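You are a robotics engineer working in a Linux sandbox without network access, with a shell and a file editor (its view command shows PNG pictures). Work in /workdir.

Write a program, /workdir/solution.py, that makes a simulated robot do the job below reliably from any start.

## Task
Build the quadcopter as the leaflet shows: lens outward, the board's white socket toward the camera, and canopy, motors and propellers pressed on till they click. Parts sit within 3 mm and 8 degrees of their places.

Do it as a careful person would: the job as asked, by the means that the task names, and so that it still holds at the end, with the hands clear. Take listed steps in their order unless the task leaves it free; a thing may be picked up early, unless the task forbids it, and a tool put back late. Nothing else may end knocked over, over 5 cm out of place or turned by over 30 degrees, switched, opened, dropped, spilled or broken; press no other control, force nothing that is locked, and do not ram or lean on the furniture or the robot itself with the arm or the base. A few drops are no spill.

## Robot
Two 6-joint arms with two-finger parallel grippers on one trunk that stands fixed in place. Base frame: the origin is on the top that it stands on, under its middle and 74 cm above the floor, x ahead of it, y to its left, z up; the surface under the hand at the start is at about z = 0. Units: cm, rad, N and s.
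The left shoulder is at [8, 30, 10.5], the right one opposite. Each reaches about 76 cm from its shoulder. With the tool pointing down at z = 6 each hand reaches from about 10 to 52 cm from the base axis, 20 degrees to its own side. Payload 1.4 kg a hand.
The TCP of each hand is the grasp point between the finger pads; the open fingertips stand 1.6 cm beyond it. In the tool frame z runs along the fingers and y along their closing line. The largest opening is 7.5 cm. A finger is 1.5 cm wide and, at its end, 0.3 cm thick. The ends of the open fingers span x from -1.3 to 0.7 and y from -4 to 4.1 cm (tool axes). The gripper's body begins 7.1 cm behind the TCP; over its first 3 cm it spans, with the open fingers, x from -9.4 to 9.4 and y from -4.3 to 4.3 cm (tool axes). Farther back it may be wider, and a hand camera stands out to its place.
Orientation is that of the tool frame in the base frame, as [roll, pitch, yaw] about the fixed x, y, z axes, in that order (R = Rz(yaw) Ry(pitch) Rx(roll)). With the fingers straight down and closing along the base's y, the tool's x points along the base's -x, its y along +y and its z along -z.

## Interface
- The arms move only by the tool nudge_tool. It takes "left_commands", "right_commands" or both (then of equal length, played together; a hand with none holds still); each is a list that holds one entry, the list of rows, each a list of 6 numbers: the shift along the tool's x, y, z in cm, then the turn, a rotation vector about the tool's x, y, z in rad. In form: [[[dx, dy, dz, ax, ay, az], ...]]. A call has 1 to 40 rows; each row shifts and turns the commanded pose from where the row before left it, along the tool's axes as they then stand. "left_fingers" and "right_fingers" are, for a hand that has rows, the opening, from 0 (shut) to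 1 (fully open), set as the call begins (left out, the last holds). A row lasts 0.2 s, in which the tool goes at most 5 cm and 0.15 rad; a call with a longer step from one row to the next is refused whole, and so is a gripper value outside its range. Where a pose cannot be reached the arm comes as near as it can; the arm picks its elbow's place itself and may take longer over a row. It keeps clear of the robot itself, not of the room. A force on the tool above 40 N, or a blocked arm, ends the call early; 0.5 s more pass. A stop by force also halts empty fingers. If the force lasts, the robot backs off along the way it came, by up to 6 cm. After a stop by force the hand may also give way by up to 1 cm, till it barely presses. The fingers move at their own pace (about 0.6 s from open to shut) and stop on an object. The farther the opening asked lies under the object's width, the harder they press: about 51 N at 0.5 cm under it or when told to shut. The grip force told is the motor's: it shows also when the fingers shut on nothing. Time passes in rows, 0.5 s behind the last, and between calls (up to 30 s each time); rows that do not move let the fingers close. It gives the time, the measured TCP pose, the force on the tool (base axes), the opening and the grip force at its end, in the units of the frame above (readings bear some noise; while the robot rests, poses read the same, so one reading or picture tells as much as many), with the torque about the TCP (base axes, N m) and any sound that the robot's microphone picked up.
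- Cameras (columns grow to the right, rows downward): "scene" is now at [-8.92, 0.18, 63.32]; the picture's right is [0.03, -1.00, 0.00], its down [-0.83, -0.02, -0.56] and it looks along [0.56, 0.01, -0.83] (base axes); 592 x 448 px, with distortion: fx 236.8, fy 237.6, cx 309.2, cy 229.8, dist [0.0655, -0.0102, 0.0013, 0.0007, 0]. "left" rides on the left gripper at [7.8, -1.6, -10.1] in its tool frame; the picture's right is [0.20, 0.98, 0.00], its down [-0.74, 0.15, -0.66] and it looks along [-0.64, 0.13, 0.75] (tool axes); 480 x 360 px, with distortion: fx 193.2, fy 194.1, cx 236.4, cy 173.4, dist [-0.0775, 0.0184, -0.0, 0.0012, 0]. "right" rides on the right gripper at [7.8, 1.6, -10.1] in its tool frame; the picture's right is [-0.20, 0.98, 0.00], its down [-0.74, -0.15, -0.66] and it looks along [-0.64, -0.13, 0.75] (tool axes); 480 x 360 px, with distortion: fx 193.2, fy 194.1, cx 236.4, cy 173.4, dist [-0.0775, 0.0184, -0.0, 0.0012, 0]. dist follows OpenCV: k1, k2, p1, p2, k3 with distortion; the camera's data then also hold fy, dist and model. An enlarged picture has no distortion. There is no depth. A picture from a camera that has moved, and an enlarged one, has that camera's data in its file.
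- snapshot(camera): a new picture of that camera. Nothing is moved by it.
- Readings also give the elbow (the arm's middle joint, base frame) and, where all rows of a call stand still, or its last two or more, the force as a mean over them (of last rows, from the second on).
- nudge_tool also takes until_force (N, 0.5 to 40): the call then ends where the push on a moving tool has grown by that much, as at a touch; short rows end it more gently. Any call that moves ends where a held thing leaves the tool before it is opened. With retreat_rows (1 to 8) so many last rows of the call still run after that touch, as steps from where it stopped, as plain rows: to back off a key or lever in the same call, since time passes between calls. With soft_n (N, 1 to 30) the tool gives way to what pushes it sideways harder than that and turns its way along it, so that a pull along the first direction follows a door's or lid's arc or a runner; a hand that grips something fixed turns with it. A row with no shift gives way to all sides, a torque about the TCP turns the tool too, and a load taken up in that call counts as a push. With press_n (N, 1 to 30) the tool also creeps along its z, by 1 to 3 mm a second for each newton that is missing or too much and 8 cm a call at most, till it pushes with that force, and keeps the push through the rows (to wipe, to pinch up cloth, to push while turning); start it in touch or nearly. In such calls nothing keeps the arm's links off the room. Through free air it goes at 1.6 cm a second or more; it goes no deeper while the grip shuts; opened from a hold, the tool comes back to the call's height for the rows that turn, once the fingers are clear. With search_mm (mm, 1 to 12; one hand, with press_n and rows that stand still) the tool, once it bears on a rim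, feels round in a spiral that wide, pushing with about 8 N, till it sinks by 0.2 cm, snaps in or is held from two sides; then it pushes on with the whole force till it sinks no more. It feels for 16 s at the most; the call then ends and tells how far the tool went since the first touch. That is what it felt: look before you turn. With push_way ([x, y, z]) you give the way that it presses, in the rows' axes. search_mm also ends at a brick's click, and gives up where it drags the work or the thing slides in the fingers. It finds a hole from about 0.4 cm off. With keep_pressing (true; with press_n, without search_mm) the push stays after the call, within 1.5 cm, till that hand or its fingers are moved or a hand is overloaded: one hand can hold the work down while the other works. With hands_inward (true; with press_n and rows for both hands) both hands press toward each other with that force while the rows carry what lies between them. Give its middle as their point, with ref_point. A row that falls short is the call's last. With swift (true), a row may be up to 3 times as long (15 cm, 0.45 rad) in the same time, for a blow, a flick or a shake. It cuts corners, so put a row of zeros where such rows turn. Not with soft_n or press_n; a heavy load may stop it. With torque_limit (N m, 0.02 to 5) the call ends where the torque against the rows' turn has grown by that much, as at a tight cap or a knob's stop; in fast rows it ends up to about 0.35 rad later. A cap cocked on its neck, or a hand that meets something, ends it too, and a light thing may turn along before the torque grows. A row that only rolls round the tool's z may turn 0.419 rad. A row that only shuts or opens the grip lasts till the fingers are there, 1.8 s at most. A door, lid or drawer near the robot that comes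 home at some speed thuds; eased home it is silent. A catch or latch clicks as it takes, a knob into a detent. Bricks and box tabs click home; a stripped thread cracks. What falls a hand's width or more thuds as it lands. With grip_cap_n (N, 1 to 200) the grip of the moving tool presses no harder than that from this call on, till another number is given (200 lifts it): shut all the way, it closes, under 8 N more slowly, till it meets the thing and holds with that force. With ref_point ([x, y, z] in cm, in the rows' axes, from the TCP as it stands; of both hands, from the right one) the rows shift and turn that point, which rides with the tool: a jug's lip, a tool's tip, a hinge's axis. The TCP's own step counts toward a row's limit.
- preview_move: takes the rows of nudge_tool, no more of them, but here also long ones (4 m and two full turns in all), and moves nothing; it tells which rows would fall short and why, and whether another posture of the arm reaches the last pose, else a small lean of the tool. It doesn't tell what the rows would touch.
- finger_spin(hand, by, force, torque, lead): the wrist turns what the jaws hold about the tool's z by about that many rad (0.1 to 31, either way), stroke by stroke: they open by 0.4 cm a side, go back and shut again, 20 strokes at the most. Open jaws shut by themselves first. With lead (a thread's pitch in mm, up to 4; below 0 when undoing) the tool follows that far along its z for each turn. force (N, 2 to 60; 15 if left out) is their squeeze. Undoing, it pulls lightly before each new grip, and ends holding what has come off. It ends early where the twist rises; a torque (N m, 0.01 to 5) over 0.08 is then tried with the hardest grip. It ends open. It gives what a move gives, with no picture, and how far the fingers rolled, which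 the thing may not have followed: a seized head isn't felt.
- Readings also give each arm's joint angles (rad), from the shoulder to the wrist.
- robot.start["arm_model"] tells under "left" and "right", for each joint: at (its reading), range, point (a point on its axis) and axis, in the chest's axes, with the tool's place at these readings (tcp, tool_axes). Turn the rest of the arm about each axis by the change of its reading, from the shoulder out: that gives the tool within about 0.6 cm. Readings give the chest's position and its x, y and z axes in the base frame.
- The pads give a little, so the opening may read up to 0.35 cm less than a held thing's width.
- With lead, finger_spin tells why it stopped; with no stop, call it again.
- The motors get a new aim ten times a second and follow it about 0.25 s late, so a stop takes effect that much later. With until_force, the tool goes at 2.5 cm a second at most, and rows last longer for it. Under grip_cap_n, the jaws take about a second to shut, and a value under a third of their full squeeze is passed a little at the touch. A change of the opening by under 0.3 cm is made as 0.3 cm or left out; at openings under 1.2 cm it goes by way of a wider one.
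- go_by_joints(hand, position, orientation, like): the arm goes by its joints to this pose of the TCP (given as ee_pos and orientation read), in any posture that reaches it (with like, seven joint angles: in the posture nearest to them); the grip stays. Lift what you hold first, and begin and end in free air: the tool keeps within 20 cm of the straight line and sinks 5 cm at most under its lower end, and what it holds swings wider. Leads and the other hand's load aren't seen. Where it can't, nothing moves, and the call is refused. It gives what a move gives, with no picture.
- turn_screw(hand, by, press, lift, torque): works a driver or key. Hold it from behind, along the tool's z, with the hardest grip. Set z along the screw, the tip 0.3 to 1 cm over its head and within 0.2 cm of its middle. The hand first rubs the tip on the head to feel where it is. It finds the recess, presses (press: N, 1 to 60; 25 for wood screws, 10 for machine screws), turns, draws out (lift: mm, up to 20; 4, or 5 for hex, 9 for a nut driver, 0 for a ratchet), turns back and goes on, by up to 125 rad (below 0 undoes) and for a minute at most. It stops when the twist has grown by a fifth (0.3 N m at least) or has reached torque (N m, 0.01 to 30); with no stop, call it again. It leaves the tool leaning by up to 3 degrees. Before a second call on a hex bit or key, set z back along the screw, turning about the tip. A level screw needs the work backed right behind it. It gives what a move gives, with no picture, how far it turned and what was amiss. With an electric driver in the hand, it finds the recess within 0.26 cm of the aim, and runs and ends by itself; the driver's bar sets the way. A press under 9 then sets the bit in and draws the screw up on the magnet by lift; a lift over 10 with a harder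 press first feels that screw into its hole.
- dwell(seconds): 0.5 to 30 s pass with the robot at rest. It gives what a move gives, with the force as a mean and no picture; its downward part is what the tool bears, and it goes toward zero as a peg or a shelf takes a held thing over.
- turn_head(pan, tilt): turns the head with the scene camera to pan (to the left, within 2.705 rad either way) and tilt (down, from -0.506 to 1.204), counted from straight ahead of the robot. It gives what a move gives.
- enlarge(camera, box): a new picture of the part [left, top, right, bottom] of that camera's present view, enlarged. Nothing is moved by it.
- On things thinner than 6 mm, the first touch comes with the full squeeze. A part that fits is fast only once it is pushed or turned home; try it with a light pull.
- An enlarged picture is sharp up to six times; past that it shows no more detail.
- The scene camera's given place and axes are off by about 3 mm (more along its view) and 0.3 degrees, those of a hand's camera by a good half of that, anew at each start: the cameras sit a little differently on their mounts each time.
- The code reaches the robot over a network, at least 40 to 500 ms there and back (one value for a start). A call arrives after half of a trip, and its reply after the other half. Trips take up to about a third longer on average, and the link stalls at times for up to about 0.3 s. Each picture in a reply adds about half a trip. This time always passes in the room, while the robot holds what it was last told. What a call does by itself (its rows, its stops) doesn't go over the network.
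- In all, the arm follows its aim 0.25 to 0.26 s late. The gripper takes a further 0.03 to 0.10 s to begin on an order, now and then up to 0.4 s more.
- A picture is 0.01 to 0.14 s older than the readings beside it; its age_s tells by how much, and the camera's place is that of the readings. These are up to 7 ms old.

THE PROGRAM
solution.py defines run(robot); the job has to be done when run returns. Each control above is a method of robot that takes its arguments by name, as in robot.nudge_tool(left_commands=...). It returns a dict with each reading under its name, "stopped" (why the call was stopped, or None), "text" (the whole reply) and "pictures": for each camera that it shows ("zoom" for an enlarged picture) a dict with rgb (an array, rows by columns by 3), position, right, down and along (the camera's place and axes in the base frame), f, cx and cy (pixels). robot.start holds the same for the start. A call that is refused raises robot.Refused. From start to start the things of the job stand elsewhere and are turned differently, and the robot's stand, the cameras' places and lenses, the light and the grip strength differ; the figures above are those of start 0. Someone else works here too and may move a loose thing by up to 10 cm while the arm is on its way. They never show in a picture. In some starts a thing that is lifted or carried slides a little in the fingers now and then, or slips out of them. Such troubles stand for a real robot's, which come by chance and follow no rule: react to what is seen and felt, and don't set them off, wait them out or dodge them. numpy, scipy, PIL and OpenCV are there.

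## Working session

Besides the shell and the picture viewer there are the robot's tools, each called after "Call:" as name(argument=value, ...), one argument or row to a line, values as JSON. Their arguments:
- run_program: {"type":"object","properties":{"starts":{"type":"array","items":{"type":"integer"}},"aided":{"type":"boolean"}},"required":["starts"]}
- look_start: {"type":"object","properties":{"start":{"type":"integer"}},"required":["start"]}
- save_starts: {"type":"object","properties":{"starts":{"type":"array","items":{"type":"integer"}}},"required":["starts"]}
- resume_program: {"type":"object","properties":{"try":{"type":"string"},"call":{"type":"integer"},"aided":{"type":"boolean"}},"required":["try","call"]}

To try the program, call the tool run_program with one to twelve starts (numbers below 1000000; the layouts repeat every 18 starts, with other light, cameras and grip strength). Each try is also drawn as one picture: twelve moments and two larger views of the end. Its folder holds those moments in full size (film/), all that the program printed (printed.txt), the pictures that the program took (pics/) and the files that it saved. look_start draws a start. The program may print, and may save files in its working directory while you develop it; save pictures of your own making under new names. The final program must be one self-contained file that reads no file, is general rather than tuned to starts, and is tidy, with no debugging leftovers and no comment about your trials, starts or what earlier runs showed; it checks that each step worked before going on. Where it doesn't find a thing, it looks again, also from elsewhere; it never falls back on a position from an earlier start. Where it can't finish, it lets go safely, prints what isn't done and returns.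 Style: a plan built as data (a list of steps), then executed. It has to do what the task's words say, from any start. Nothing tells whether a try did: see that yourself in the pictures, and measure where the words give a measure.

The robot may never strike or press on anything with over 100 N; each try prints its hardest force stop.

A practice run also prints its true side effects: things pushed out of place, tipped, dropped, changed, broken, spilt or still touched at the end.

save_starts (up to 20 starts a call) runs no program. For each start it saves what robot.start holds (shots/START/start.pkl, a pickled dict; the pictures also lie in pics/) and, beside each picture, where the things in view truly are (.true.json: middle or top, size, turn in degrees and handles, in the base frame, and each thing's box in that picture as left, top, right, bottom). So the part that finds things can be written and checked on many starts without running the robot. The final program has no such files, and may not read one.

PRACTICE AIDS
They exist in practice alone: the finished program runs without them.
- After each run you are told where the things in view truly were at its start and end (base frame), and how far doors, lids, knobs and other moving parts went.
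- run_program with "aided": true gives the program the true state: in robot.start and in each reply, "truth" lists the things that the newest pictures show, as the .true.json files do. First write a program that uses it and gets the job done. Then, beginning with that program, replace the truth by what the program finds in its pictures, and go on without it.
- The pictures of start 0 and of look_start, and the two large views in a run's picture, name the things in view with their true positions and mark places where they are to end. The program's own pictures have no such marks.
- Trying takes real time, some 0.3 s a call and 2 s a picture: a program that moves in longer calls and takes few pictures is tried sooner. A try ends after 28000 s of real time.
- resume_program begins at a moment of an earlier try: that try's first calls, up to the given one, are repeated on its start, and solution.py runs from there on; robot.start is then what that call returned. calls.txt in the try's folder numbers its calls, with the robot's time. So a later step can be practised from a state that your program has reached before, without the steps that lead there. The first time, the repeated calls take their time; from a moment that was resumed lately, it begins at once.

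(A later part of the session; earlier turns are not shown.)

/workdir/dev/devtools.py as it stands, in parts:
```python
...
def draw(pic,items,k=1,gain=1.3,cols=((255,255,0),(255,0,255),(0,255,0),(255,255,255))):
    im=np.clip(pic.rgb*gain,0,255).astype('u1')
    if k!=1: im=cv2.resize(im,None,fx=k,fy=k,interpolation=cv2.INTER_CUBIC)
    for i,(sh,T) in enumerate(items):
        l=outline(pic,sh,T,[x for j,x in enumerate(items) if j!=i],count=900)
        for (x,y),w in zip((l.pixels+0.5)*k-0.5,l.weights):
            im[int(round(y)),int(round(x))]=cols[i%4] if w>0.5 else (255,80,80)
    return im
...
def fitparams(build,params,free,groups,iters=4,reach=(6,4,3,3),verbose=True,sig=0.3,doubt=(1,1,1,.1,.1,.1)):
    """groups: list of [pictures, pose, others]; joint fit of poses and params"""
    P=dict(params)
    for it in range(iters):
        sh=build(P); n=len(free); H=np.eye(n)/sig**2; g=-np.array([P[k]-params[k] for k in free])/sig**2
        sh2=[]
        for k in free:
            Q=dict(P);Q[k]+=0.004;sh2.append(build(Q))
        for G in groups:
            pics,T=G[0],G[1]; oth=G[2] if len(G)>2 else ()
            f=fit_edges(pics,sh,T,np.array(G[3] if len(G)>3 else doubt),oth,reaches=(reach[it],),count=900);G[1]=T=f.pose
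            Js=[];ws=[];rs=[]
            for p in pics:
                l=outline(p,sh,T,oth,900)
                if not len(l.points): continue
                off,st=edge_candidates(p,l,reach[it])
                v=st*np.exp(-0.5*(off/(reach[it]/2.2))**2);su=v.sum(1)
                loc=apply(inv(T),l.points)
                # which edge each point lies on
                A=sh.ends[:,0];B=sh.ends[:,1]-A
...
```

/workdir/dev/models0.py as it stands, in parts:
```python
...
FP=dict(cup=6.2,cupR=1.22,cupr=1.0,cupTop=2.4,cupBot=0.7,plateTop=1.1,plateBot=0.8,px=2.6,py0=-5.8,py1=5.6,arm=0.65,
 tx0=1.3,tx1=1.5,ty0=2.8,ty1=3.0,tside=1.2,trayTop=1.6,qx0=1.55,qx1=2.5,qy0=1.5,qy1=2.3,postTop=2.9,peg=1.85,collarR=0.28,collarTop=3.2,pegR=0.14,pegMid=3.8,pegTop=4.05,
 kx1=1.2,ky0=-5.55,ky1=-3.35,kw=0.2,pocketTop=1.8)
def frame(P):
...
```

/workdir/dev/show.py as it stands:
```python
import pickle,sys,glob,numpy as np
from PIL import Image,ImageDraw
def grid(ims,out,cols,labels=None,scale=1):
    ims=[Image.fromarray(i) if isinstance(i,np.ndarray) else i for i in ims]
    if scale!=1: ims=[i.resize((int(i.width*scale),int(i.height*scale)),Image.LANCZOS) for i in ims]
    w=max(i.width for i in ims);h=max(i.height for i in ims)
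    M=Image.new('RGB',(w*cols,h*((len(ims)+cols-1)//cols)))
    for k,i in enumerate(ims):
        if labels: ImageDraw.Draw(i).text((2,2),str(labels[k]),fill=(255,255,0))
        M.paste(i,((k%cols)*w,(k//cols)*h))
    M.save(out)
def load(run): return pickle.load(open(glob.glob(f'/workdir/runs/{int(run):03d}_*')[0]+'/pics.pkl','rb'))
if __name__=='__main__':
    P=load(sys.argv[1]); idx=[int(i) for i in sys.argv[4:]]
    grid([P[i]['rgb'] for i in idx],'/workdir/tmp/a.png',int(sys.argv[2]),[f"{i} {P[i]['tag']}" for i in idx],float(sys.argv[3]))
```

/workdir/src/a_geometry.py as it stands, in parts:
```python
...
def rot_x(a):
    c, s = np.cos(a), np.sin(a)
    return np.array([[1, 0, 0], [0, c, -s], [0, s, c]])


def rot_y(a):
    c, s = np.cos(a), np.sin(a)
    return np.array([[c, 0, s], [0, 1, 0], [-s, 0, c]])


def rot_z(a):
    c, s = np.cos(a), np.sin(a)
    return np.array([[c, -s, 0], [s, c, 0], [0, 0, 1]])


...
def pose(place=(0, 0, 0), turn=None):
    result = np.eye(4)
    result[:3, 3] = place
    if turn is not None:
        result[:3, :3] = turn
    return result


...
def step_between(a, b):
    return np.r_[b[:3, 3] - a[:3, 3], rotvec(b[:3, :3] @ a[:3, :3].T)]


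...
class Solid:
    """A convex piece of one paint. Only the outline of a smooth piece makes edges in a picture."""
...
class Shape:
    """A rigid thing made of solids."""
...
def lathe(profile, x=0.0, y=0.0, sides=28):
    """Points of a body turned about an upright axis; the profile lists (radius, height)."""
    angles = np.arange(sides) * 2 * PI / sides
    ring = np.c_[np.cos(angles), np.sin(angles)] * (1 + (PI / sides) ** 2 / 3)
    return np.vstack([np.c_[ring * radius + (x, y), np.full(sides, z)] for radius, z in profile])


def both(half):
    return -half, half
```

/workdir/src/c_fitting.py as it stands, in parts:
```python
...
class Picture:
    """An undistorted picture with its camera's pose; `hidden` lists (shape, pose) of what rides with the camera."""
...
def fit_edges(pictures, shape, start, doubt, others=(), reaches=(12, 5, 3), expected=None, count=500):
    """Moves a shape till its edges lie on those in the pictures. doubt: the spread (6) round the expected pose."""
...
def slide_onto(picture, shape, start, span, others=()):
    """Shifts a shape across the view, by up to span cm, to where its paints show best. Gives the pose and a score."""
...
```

View /workdir/tmp/b.png

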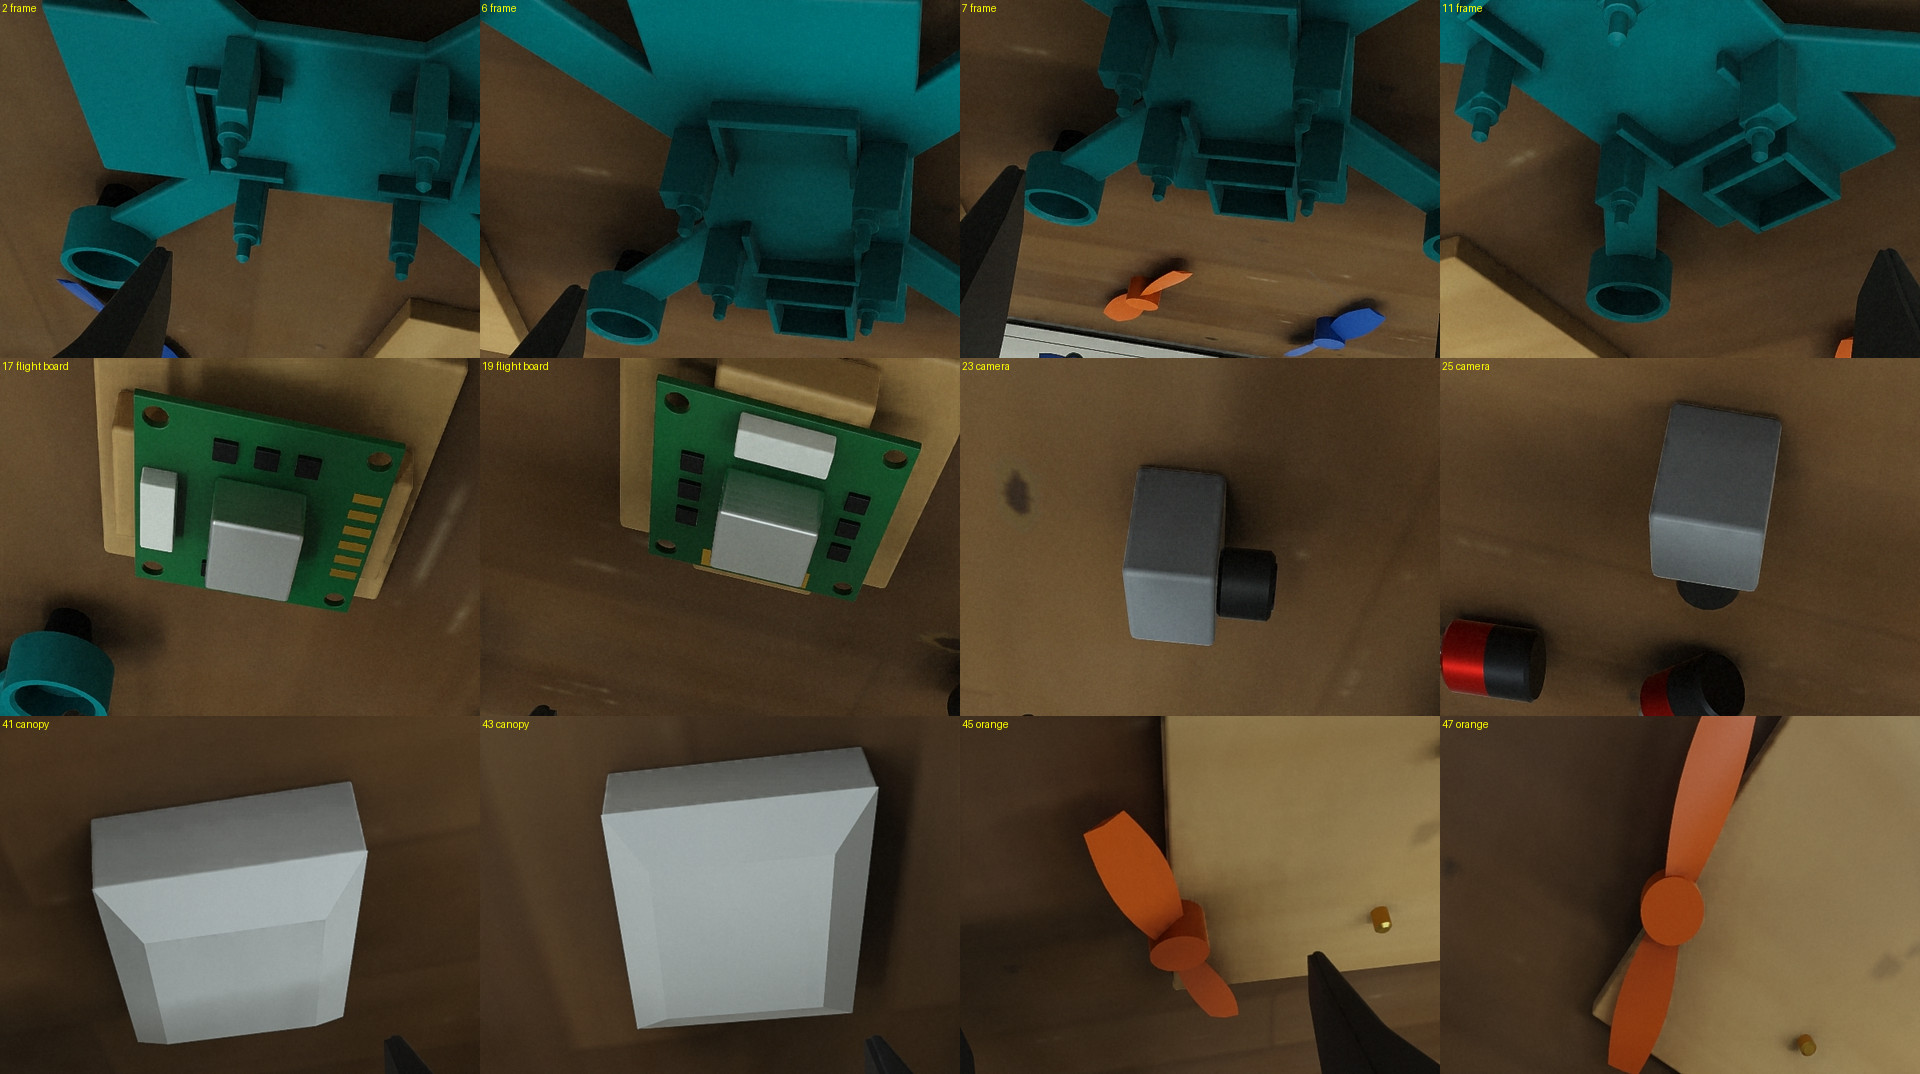

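View /workdir/tmp/a.png

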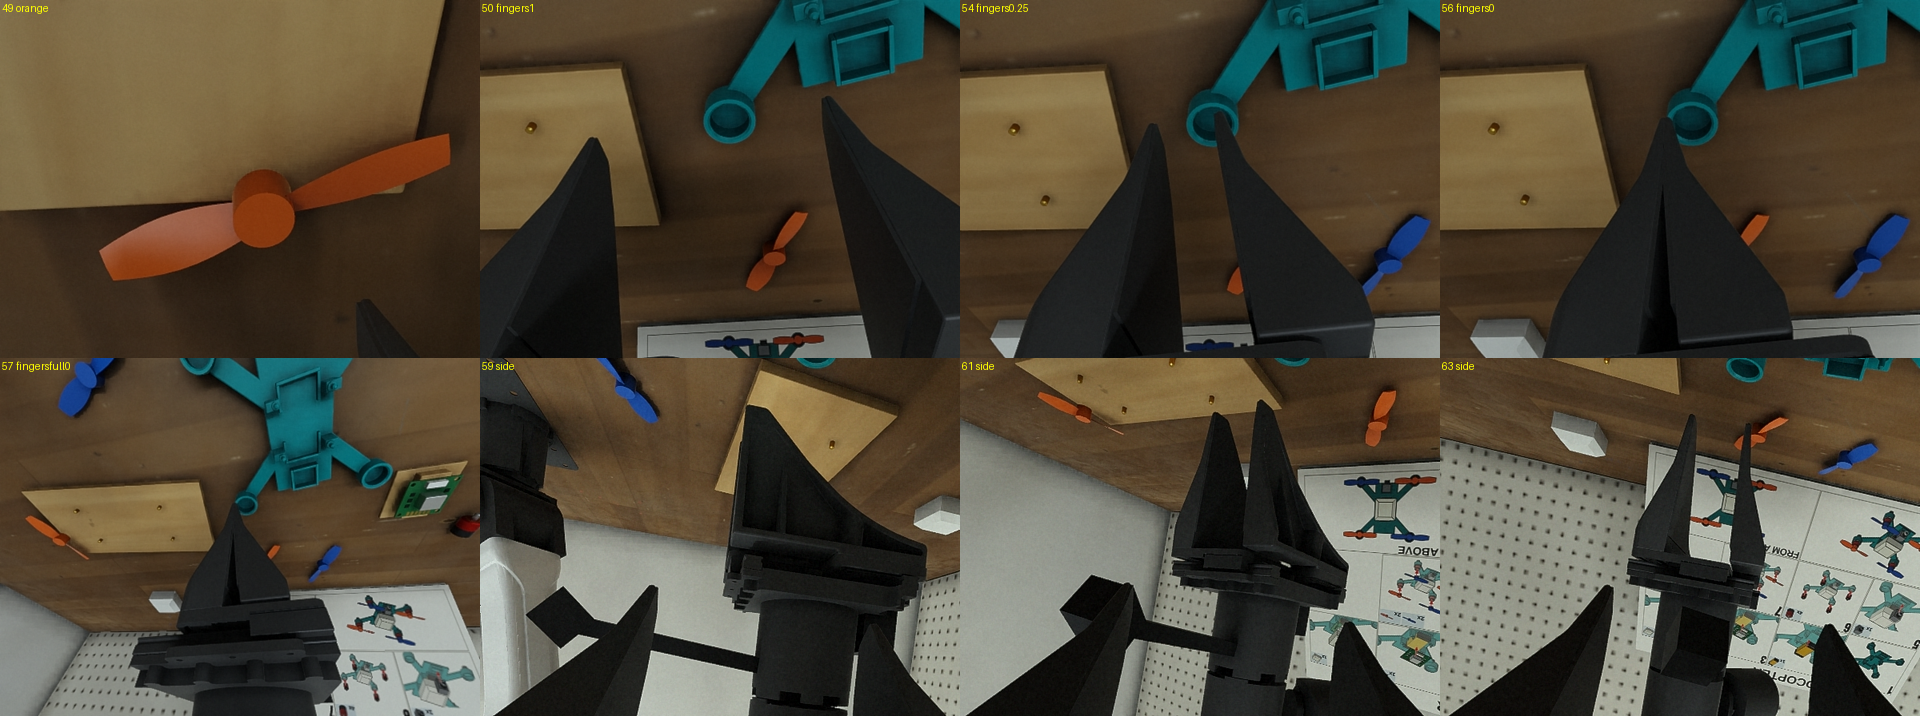

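```bash
cd /workdir/dev; time python3 - <<'EOF'
from models0 import *
P4=load(4);P5=load(5)
FP.update(cupR=1.2,qx0=1.55,qx1=2.45,qy0=1.5,qy1=2.1,peg=1.8,postTop=2.95,collarTop=3.3,pegR=0.16,pegMid=3.8,pegTop=4.05,cupBot=0.8,cupTop=2.3,plateBot=0.8,plateTop=1.15)
sh=frame(FP); groups=[]
for P,T0,sets in ((P4,pose([17.4,-2.9,0],rot_z(np.radians(89))),[range(1,6),range(7,12),range(13,18),range(19,24)]),(P5,pose([24.6,-3.2,0],rot_z(np.radians(97))),[range(1,4),range(5,8),range(9,12),range(13,16)])):
    for s in sets:
        pics=[Picture(P[i]) for i in s]
        T,sc=slide_onto(pics[0],sh,T0,2.5)
        f=fit_edges(pics[:1],sh,T,np.array([2,2,2,.1,.1,.1]),reaches=(14,8,4))
        groups.append([pics,f.pose]); print(step_between(T0,f.pose),f.match)
Q=fitparams(frame,FP,['cupR','cupTop','cupBot','plateBot','px','py0','py1','arm','cupr'],groups,iters=3,reach=(8,6,4))
free=[k for k in FP if k not in('cup','plateTop')]
Q=fitparams(frame,Q,free,groups,iters=5,reach=(10,8,6,4,4),sig=0.1)
pickle.dump((Q,[g[1] for g in groups]),open('../tmp/FQ.pkl','wb'))
sh=frame(Q)
grid([draw(groups[g][0][i],[(sh,groups[g][1])],2,1.6) for g,i in((0,1),(4,1),(5,1),(6,2))],'../tmp/a.png',2)
EOF
```

```text
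[ 0.309  0.045  0.826 -0.002 -0.029 -0.032] 0.775349877199959
[ 0.28  -0.202  0.739  0.003 -0.025 -0.03 ] 0.7313039334037595
[ 0.379 -0.07   0.97   0.001 -0.032 -0.034] 0.721216159130705
[ 0.172 -0.036  0.921  0.006 -0.029 -0.031] 0.6492958854702442
[ 0.254  0.542  0.009  0.019  0.033 -0.041] 0.6275443704974536
[ 0.731  1.192 -0.264  0.002 -0.022 -0.031] 0.46224103184517834
[ 0.479  0.907 -0.072  0.039  0.042 -0.039] 0.6915427538410154
[ 0.216  0.586  0.252  0.019  0.042 -0.033] 0.6768494196300904
match 0.73 rms 0.84; match 0.73 rms 0.77; match 0.73 rms 0.84; match 0.65 rms 0.85; match 0.65 rms 0.95; match 0.66 rms 0.94; match 0.67 rms 0.98; match 0.66 rms 0.96; 
cupR=1.214(0.001), cupTop=2.110(0.002), cupBot=0.789(0.003), plateBot=0.854(0.002), px=2.587(0.001), py0=-5.886(0.002), py1=5.580(0.002), arm=0.690(0.001), cupr=1.018(0.001)
match 0.84 rms 0.61; match 0.83 rms 0.57; match 0.81 rms 0.60; match 0.75 rms 0.61; match 0.82 rms 0.61; match 0.81 rms 0.65; match 0.84 rms 0.57; match 0.78 rms 0.67; 
cupR=1.217(0.001), cupr=1.022(0.001), cupTop=2.111(0.002), cupBot=0.795(0.003), plateBot=0.860(0.002), px=2.590(0.001), py0=-5.896(0.002), py1=5.585(0.002), arm=0.692(0.001), tx0=1.326(0.002), tx1=1.495(0.002), ty0=2.821(0.002), ty1=2.991(0.002), tside=1.111(0.004), trayTop=1.673(0.002), qx0=1.560(0.002), qx1=2.489(0.002), qy0=1.558(0.002), qy1=2.137(0.002), postTop=2.833(0.003), peg=1.843(0.001), collarR=0.258(0.001), collarTop=3.109(0.003), pegR=0.149(0.002), pegMid=3.544(0.007), pegTop=3.683(0.007), kx1=1.199(0.002), ky0=-5.747(0.002), ky1=-3.441(0.003), kw=0.183(0.002), pocketTop=1.987(0.002)
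real	0m43.305s
user	0m44.765s
sys	0m2.728s
```

View /workdir/tmp/a.png

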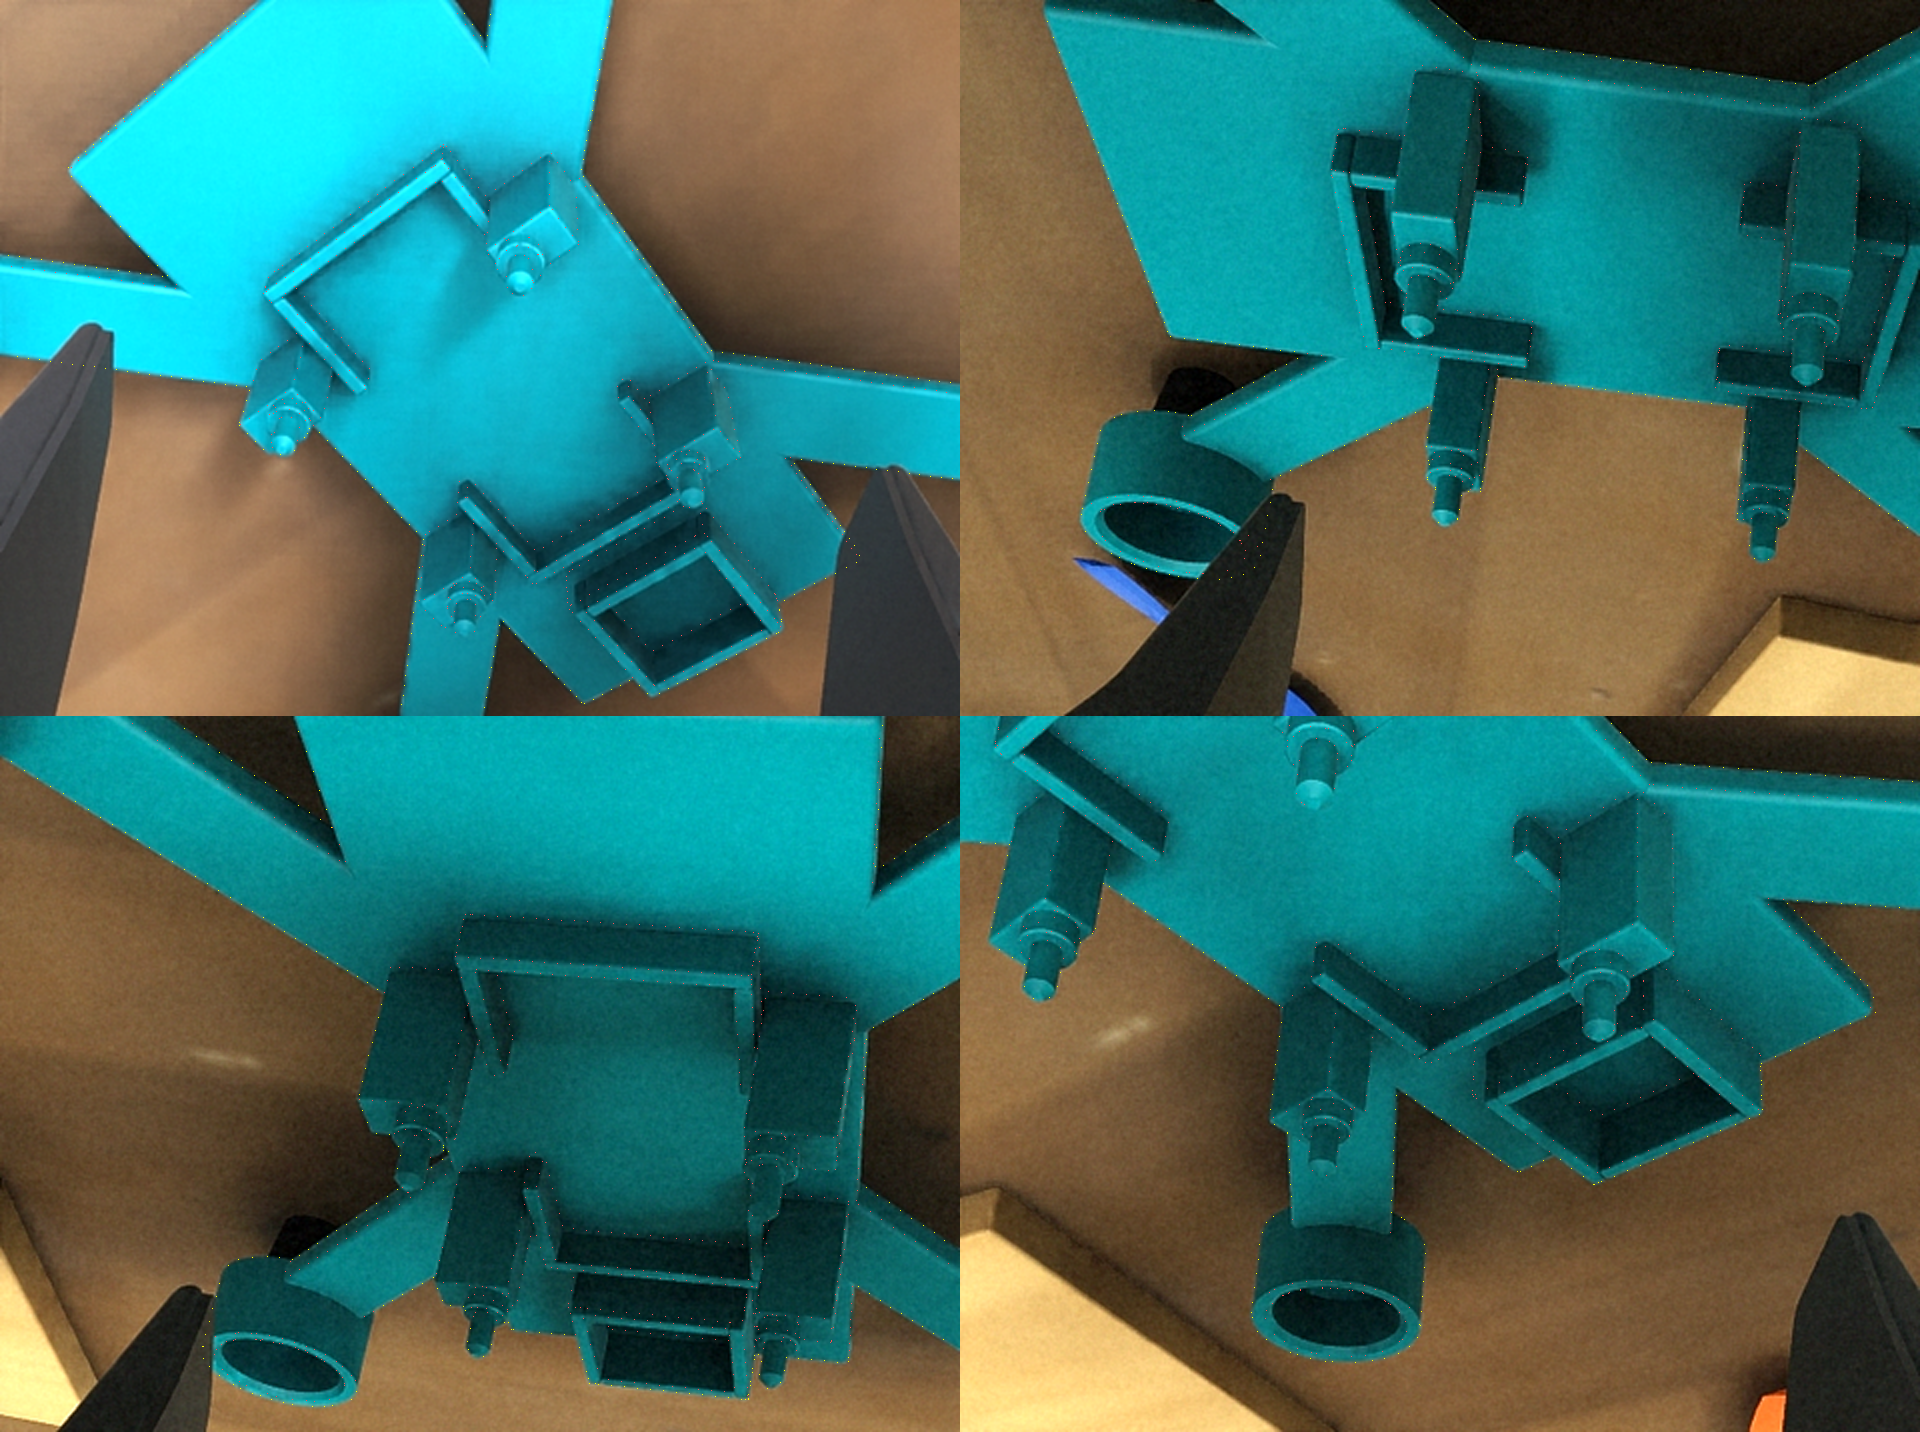

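```bash
cd /workdir/dev; cat >> models0.py <<'EOF'
BP=dict(w=1.25,l=2.75,h=1.6,r=0.22,cap=2.25,yw=1.24,yr=0.15)
def battery(P):
    S=[]
    def prism(w,z0,z1,r,y0,y1):
        b=box(both(w),(-9,9),(z0,z1),r); b=b[np.abs(b[:,1])<=9-r+1e-6]; b[:,1]=np.where(b[:,1]<0,y0,y1); return b
    S.append(Solid(prism(P['yw'],0.01,P['h']-0.01,P['yr'],-P['cap'],P['cap']),'yellow'))
    for s in(-1,1):
        b=box(both(P['w']),both(P['l']),(0,P['h']),P['r']); b[:,1]=s*np.maximum(b[:,1],P['cap'])
        S.append(Solid(b,'black'))
    return Shape(S)
OP=dict(a=2.2,t=0.16,cw=0.8,cy0=-0.8,cy1=0.8,ch=1.2,cr=0.08,sw=0.75,sy0=-1.95,sy1=-1.45,sh=0.55,hole=1.85,hr=0.2,kx=1.55,ky=0.7,ks=0.2,kh=0.25,k0=0.0)
def board(P):
    S=[Solid(box(both(P['a']),both(P['a']),(0,P['t'])),'green'),
       Solid(box(both(P['cw']),(P['cy0'],P['cy1']),(P['t']-0.1,P['ch']),P['cr']),'grey'),
       Solid(box(both(P['sw']),(P['sy0'],P['sy1']),(P['t'],P['sh'])),'white')]
    for sx,sy in itertools.product((-1,1),repeat=2):
        S.append(Solid(lathe([(P['hr'],P['t']-0.01),(P['hr'],P['t']+0.002)],sx*P['hole'],sy*P['hole'],16),'hollow',faint=True))
    for sx,k in itertools.product((-1,1),(-1,0,1)):
        S.append(Solid(box(both(P['ks']),both(P['ks']),(P['t'],P['kh']))+[sx*P['kx'],k*P['ky']+P['k0'],0],'black'))
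    return Shape(S)
CP=dict(w=0.95,d=0.9,h=2.4,r=0.08,lr=0.6,lz=1.6,ll=1.65)
def camera(P):
    lens=lathe([(P['lr'],P['d']),(P['lr'],P['ll'])])@rot_x(PI/2).T+[0,0,P['lz']]
    return Shape([Solid(box(both(P['w']),both(P['d']),(0,P['h']),P['r']),'grey'),Solid(lens,'black')])
NP=dict(a=2.5,b=2.5,h1=1.7,h=2.5,ta=1.7,tb=1.7)
def canopy(P):
    return Shape([Solid(np.vstack([box(both(P['a']),both(P['b']),(0,P['h1'])),box(both(P['ta']),both(P['tb']),(P['h1'],P['h']))]),'white')])
MP=dict(r=0.9,r2=0.9,mid=1.1,top=2.2,sr=0.25,h=3.0,c=0.06,c2=0.06,sc=0.05)
def motor(P):
    return Shape([Solid(lathe([(P['r']-P['c'],0),(P['r'],P['c']),(P['r'],P['mid'])]),'black',smooth=True),
      Solid(lathe([(P['r2'],P['mid']),(P['r2'],P['top']-P['c2']),(P['r2']-P['c2'],P['top'])]),'red',smooth=True),
      Solid(lathe([(P['sr'],P['top']),(P['sr'],P['h']-P['sc']),(P['sr']-P['sc'],P['h'])],sides=16),'grey',smooth=True)])
def initfit(P,idx,sh,T0,span=2.5):
    out=[]
    for i in idx:
        pic=Picture(P[i]); T,sc=slide_onto(pic,sh,T0,span)
        f=fit_edges([pic],sh,T,np.array([1,1,1,.05,.05,.05]),reaches=(20,10,6))
        out.append([[pic],f.pose]); print(i,'%.2f %.2f'%(sc,f.match),step_between(T0,f.pose))
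    return out
def lying(c,yaw):
    R=rot_z(np.radians(yaw))@rot_y(PI/2); return pose(np.array(c)-R@[0,0,1.5],R)
def flat(x,y,z,yaw): return pose([x,y,z],rot_z(np.radians(yaw)))
EOF
time python3 - <<'EOF'
from models0 import *
P4=load(4);P5=load(5); ims=[]
def go(build,PP,sets,fixed):
    sh=build(PP); G=[]
    for P,idx,T0 in sets: G+=initfit(P,idx,sh,T0)
    Q=fitparams(build,PP,[k for k in PP if k not in fixed],G,iters=5,reach=(12,8,6,4,4),sig=0.1,doubt=(1,1,1,.05,.05,.05))
    sh=build(Q)
    for g in (G[0],G[-1]): ims.append(draw(g[0][0],[(sh,g[1])],1,1.4))
go(battery,BP,[(P4,(33,35),flat(13.3,10.2,0,-75)),(P5,(31,33,29),flat(39.7,27.2,0,-6))],['l'])
go(board,OP,[(P4,(25,27),flat(38.9,20.5,1.3,-106)),(P5,(19,21,17),flat(33.9,10,1.3,-89))],['a'])
go(camera,CP,[(P4,(29,31),flat(32.4,16.5,0,5)@pose([0,.4,0])),(P5,(25,27,23),flat(23.8,21.9,0,98)@pose([0,.4,0]))],['h'])
go(canopy,NP,[(P5,(41,43),flat(53.4,-28.8,0,86))],['a'])
go(motor,MP,[(P4,(37,39),lying([32,29.3,.9],-79)),(P5,(35,37,39),lying([38.8,16.8,.9],175))],['r'])
grid(ims,'../tmp/a.png',4)
EOF
```

```text
33 0.82 0.77 [ 0.551  0.001 -0.045  0.05  -0.046 -0.005]
35 0.74 0.80 [ 0.411 -0.015  0.007  0.009 -0.02  -0.018]
31 0.86 0.89 [ 0.012 -0.101 -0.794  0.01   0.104 -0.036]
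33 0.88 0.82 [-0.067 -0.003 -0.153 -0.015  0.04  -0.03 ]
29 0.62 0.76 [ 0.06  -0.897 -0.193 -0.028  0.04  -0.029]
match 0.82 rms 0.74; match 0.85 rms 0.62; match 0.87 rms 0.66; match 0.81 rms 0.77; match 0.76 rms 0.81; 
w=1.228(0.001), h=1.460(0.002), r=0.187(0.003), cap=2.251(0.001), yw=1.208(0.001), yr=0.042(0.003)
25 0.67 0.65 [-0.09   0.224  0.106  0.043 -0.006 -0.028]
27 0.71 0.72 [-0.13   0.114  0.01  -0.001  0.011 -0.037]
19 0.55 0.58 [ 0.199  0.713 -0.768  0.033  0.051 -0.033]
21 0.70 0.69 [ 0.098  0.67   0.074  0.049  0.062 -0.025]
17 0.61 0.71 [ 0.14  -0.045 -0.223  0.006  0.043 -0.036]
match 0.87 rms 0.49; match 0.88 rms 0.64; match 0.87 rms 0.48; match 0.91 rms 0.46; match 0.83 rms 0.50; 
t=0.152(0.002), cw=0.886(0.002), cy0=-0.785(0.002), cy1=0.792(0.003), ch=1.146(0.002), cr=0.012(0.002), sw=0.799(0.001), sy0=-2.051(0.001), sy1=-1.461(0.002), sh=0.537(0.003), hole=1.856(0.001), hr=0.207(0.001), kx=1.503(0.001), ky=0.702(0.001), ks=0.204(0.001), kh=0.224(0.002), k0=0.009(0.001)
29 0.90 0.62 [ 0.445  0.186 -0.579 -0.023  0.049 -0.046]
31 0.71 0.59 [ 0.051  0.21  -0.063  0.003 -0.015 -0.024]
25 0.89 0.72 [-0.036  0.546 -0.684  0.025  0.046 -0.031]
27 0.90 0.68 [-0.015  0.462  0.107  0.012 -0.044 -0.022]
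23 0.63 0.58 [-0.112 -1.409 -0.973  0.04   0.033 -0.054]
match 0.96 rms 0.56; match 0.71 rms 0.86; match 0.94 rms 0.51; match 0.93 rms 0.64; match 0.82 rms 0.67; 
w=1.001(0.002), d=0.841(0.002), r=0.023(0.006), lr=0.640(0.002), lz=1.609(0.004), ll=1.903(0.005)
41 0.87 0.92 [ 0.292 -0.197  0.869  0.026 -0.042 -0.009]
43 0.79 0.86 [ 0.544 -0.11   0.603  0.005 -0.054 -0.025]
match 0.98 rms 0.36; match 0.90 rms 0.42; 
b=2.503(0.002), h1=1.750(0.004), h=2.460(0.004), ta=1.705(0.003), tb=1.703(0.003)
37 0.77 0.74 [ 0.024  0.451 -0.107  0.047  0.008 -0.012]
39 0.72 0.79 [-0.143  0.392 -0.323  0.024 -0.018 -0.021]
35 0.82 0.75 [ 0.172 -0.387 -0.325  0.017  0.016 -0.002]
37 0.56 0.82 [ 0.184  0.409 -0.965 -0.013  0.063 -0.036]
39 0.84 0.73 [ 0.129  0.375 -0.44   0.032  0.044 -0.047]
match 0.74 rms 0.61; match 0.73 rms 0.54; match 0.71 rms 0.82; match 0.77 rms 0.53; match 0.78 rms 0.71; 
r2=0.900(0.002), mid=1.114(0.005), top=2.202(0.006), sr=0.231(0.002), h=3.015(0.009), c=0.118(0.008), c2=0.058(0.006), sc=0.054(0.011)
real	0m10.482s
user	0m10.313s
sys	0m0.336s
```

View /workdir/tmp/a.png

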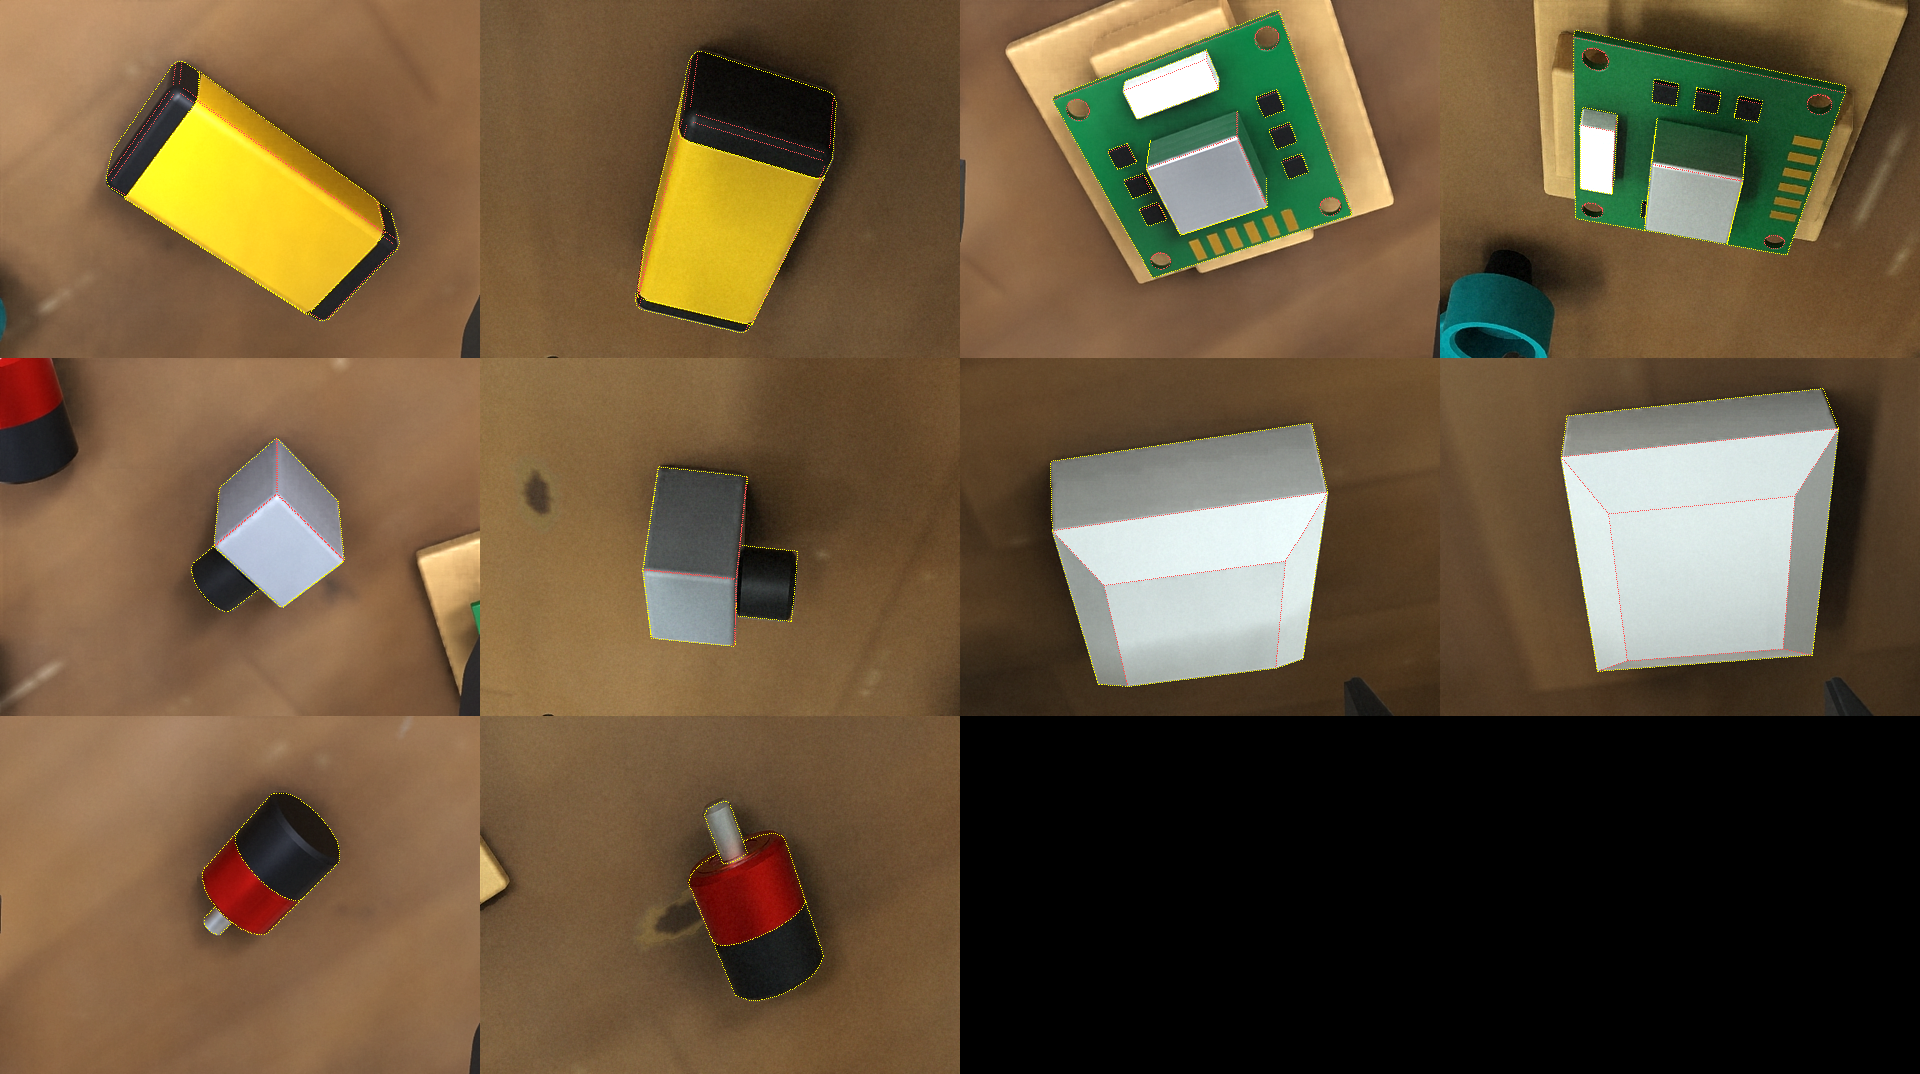

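```bash
cd /workdir/dev; python3 - <<'EOF'
import re
s=open('devtools.py').read()
s=s.replace("""        sh=build(P); n=len(free)""","""        keys=set(G[4] if len(G)>4 else None for G in groups); B_=lambda Q:{k:(build(Q) if k is None else build(Q,k)) for k in keys}
        SH=B_(P); n=len(free)""").replace("""        sh2=[]
        for k in free:
            Q=dict(P);Q[k]+=0.004;sh2.append(build(Q))
        for G in groups:
""","""        SH2=[]
        for k in free:
            Q=dict(P);Q[k]+=0.004;SH2.append(B_(Q))
        for G in groups:
            key=G[4] if len(G)>4 else None; sh=SH[key]; sh2=[x[key] for x in SH2]
""")
s+='''
def toolpose(p,h):
    st=p['state']; return pose(st[h+'_ee_pos'],Rotation.from_euler('xyz',st[h+'_orientation']).as_matrix())
'''
open('devtools.py','w').write(s)
EOF
cat >> models0.py <<'EOF'
RS=[0.55,1.2,2.0,2.8,3.6,4.4]
PP=dict(r=0.6,h=1.1,z=0.65,th=0.04,tip=4.4,**{f'c{i}':c for i,c in enumerate([.3,.5,.65,.7,.62,.45])},**{f't{i}':t for i,t in enumerate([.5,.5,.45,.35,.3,.25])})
def prop(P,key=('orange',1)):
    col,sg=key; S=[Solid(lathe([(P['r'],0),(P['r'],P['h'])]),col)]
    secs=[]
    for i,x in enumerate(RS[:-1]+[P['tip']]):
        secs.append(box((x,x),both(P[f'c{i}']),both(P['th']))[:4]@rot_x(sg*P[f't{i}']).T+[0,0,P['z']])
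    for a in (0,PI):
        for i in range(len(secs)-1): S.append(Solid(np.vstack(secs[i:i+2])@rot_z(a).T,col,smooth=True))
    return Shape(S)
ZS=[1.6,1.3,0,-1.6,-3.5,-5.8,-7.1]
GP=dict(ztip=1.6,**{f'a{i}':v for i,v in enumerate([.35,.55,.65,.7,.7,.7,.7])},**{f'b{i}':v for i,v in enumerate([-.35,-.5,-1.2,-2.2,-4.4,-9.2,-9.3])},
   **{f'o{i}':v for i,v in enumerate([.2,.3,.55,1.2,2.0,2.9,2.9])},**{f'p{i}':v for i,v in enumerate([.2,.3,.5,.8,1.2,1.5,1.5])},**{f'n{i}':v for i,v in enumerate([0,0,0,.05,.15,.3,.3])})
def fingers(P,w):
    S=[]
    for s in(-1,1):
        secs=[np.array([[P[f'a{i}'],s*(w/2+P[f'n{i}']),z],[P[f'b{i}'],s*(w/2+P[f'n{i}']),z],[P[f'a{i}'],s*(w/2+P[f'o{i}']),z],[P[f'b{i}'],s*(w/2+P[f'p{i}']),z]]) for i,z in enumerate([P['ztip']]+ZS[1:])]
        for i in range(len(secs)-1): S.append(Solid(np.vstack(secs[i:i+2]),'black',smooth=True))
    return Shape(S)
EOF
time python3 - <<'EOF'
from models0 import *
P4=load(4);P5=load(5); ims=[]
G=[]
for sg in (1,-1):
    g=initfit(P5,(45,47,49),prop(PP,('orange',sg)),flat(33.8,-36,.9,13))
    G.append([x+[(),(1,1,1,.05,.05,.05),('orange',sg)] for x in g])
for g in G:
    Q=fitparams(prop,PP,[k for k in PP if k not in('tip','th')],g,iters=5,reach=(14,10,6,4,4),sig=0.1)
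    ims+=[draw(x[0][0],[(prop(Q,x[4]),x[1])]) for x in g]
for i in (50,54,56,59,61,63):
    p=P5[i]; ims.append(draw(Picture(p),[(fingers(GP,p['state']['right_width']),toolpose(p,'right'))],1,2)); print(p['state']['right_width'])
grid(ims,'../tmp/a.png',3)
EOF
```

```text
45 0.83 0.70 [-0.168 -0.549  1.209  0.037 -0.022 -0.026]
47 0.58 0.55 [-0.204 -0.428  1.382 -0.124  0.13  -0.005]
49 0.56 0.60 [ 0.61  -0.466  0.553 -0.028  0.035 -0.09 ]
45 0.60 0.42 [-0.814 -0.518  1.49  -0.075 -0.011 -0.016]
47 0.57 0.52 [-0.224 -0.29   0.977  0.104  0.055 -0.011]
49 0.48 0.30 [ 0.632 -0.737  0.659 -0.156 -0.048 -0.064]
match 0.95 rms 0.43; match 0.92 rms 0.22; match 0.83 rms 0.35; 
r=0.751(0.002), h=1.094(0.012), z=0.709(0.009), c0=0.448(0.012), c1=0.589(0.005), c2=0.692(0.004), c3=0.706(0.004), c4=0.616(0.004), c5=0.444(0.005), t0=0.666(0.033), t1=0.585(0.013), t2=0.494(0.011), t3=0.415(0.011), t4=0.359(0.013), t5=0.258(0.016)
match 0.70 rms 1.09; match 0.90 rms 0.44; match 0.71 rms 0.99; 
r=0.744(0.003), h=1.053(0.011), z=0.703(0.010), c0=0.349(0.008), c1=0.566(0.005), c2=0.659(0.004), c3=0.675(0.004), c4=0.580(0.004), c5=0.420(0.005), t0=-0.139(0.064), t1=-0.530(0.015), t2=-0.419(0.013), t3=-0.347(0.013), t4=-0.267(0.014), t5=-0.173(0.018)
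7.5
1.9
0.0
3.0
3.0
3.0
real	0m3.969s
user	0m3.885s
sys	0m0.196s
```

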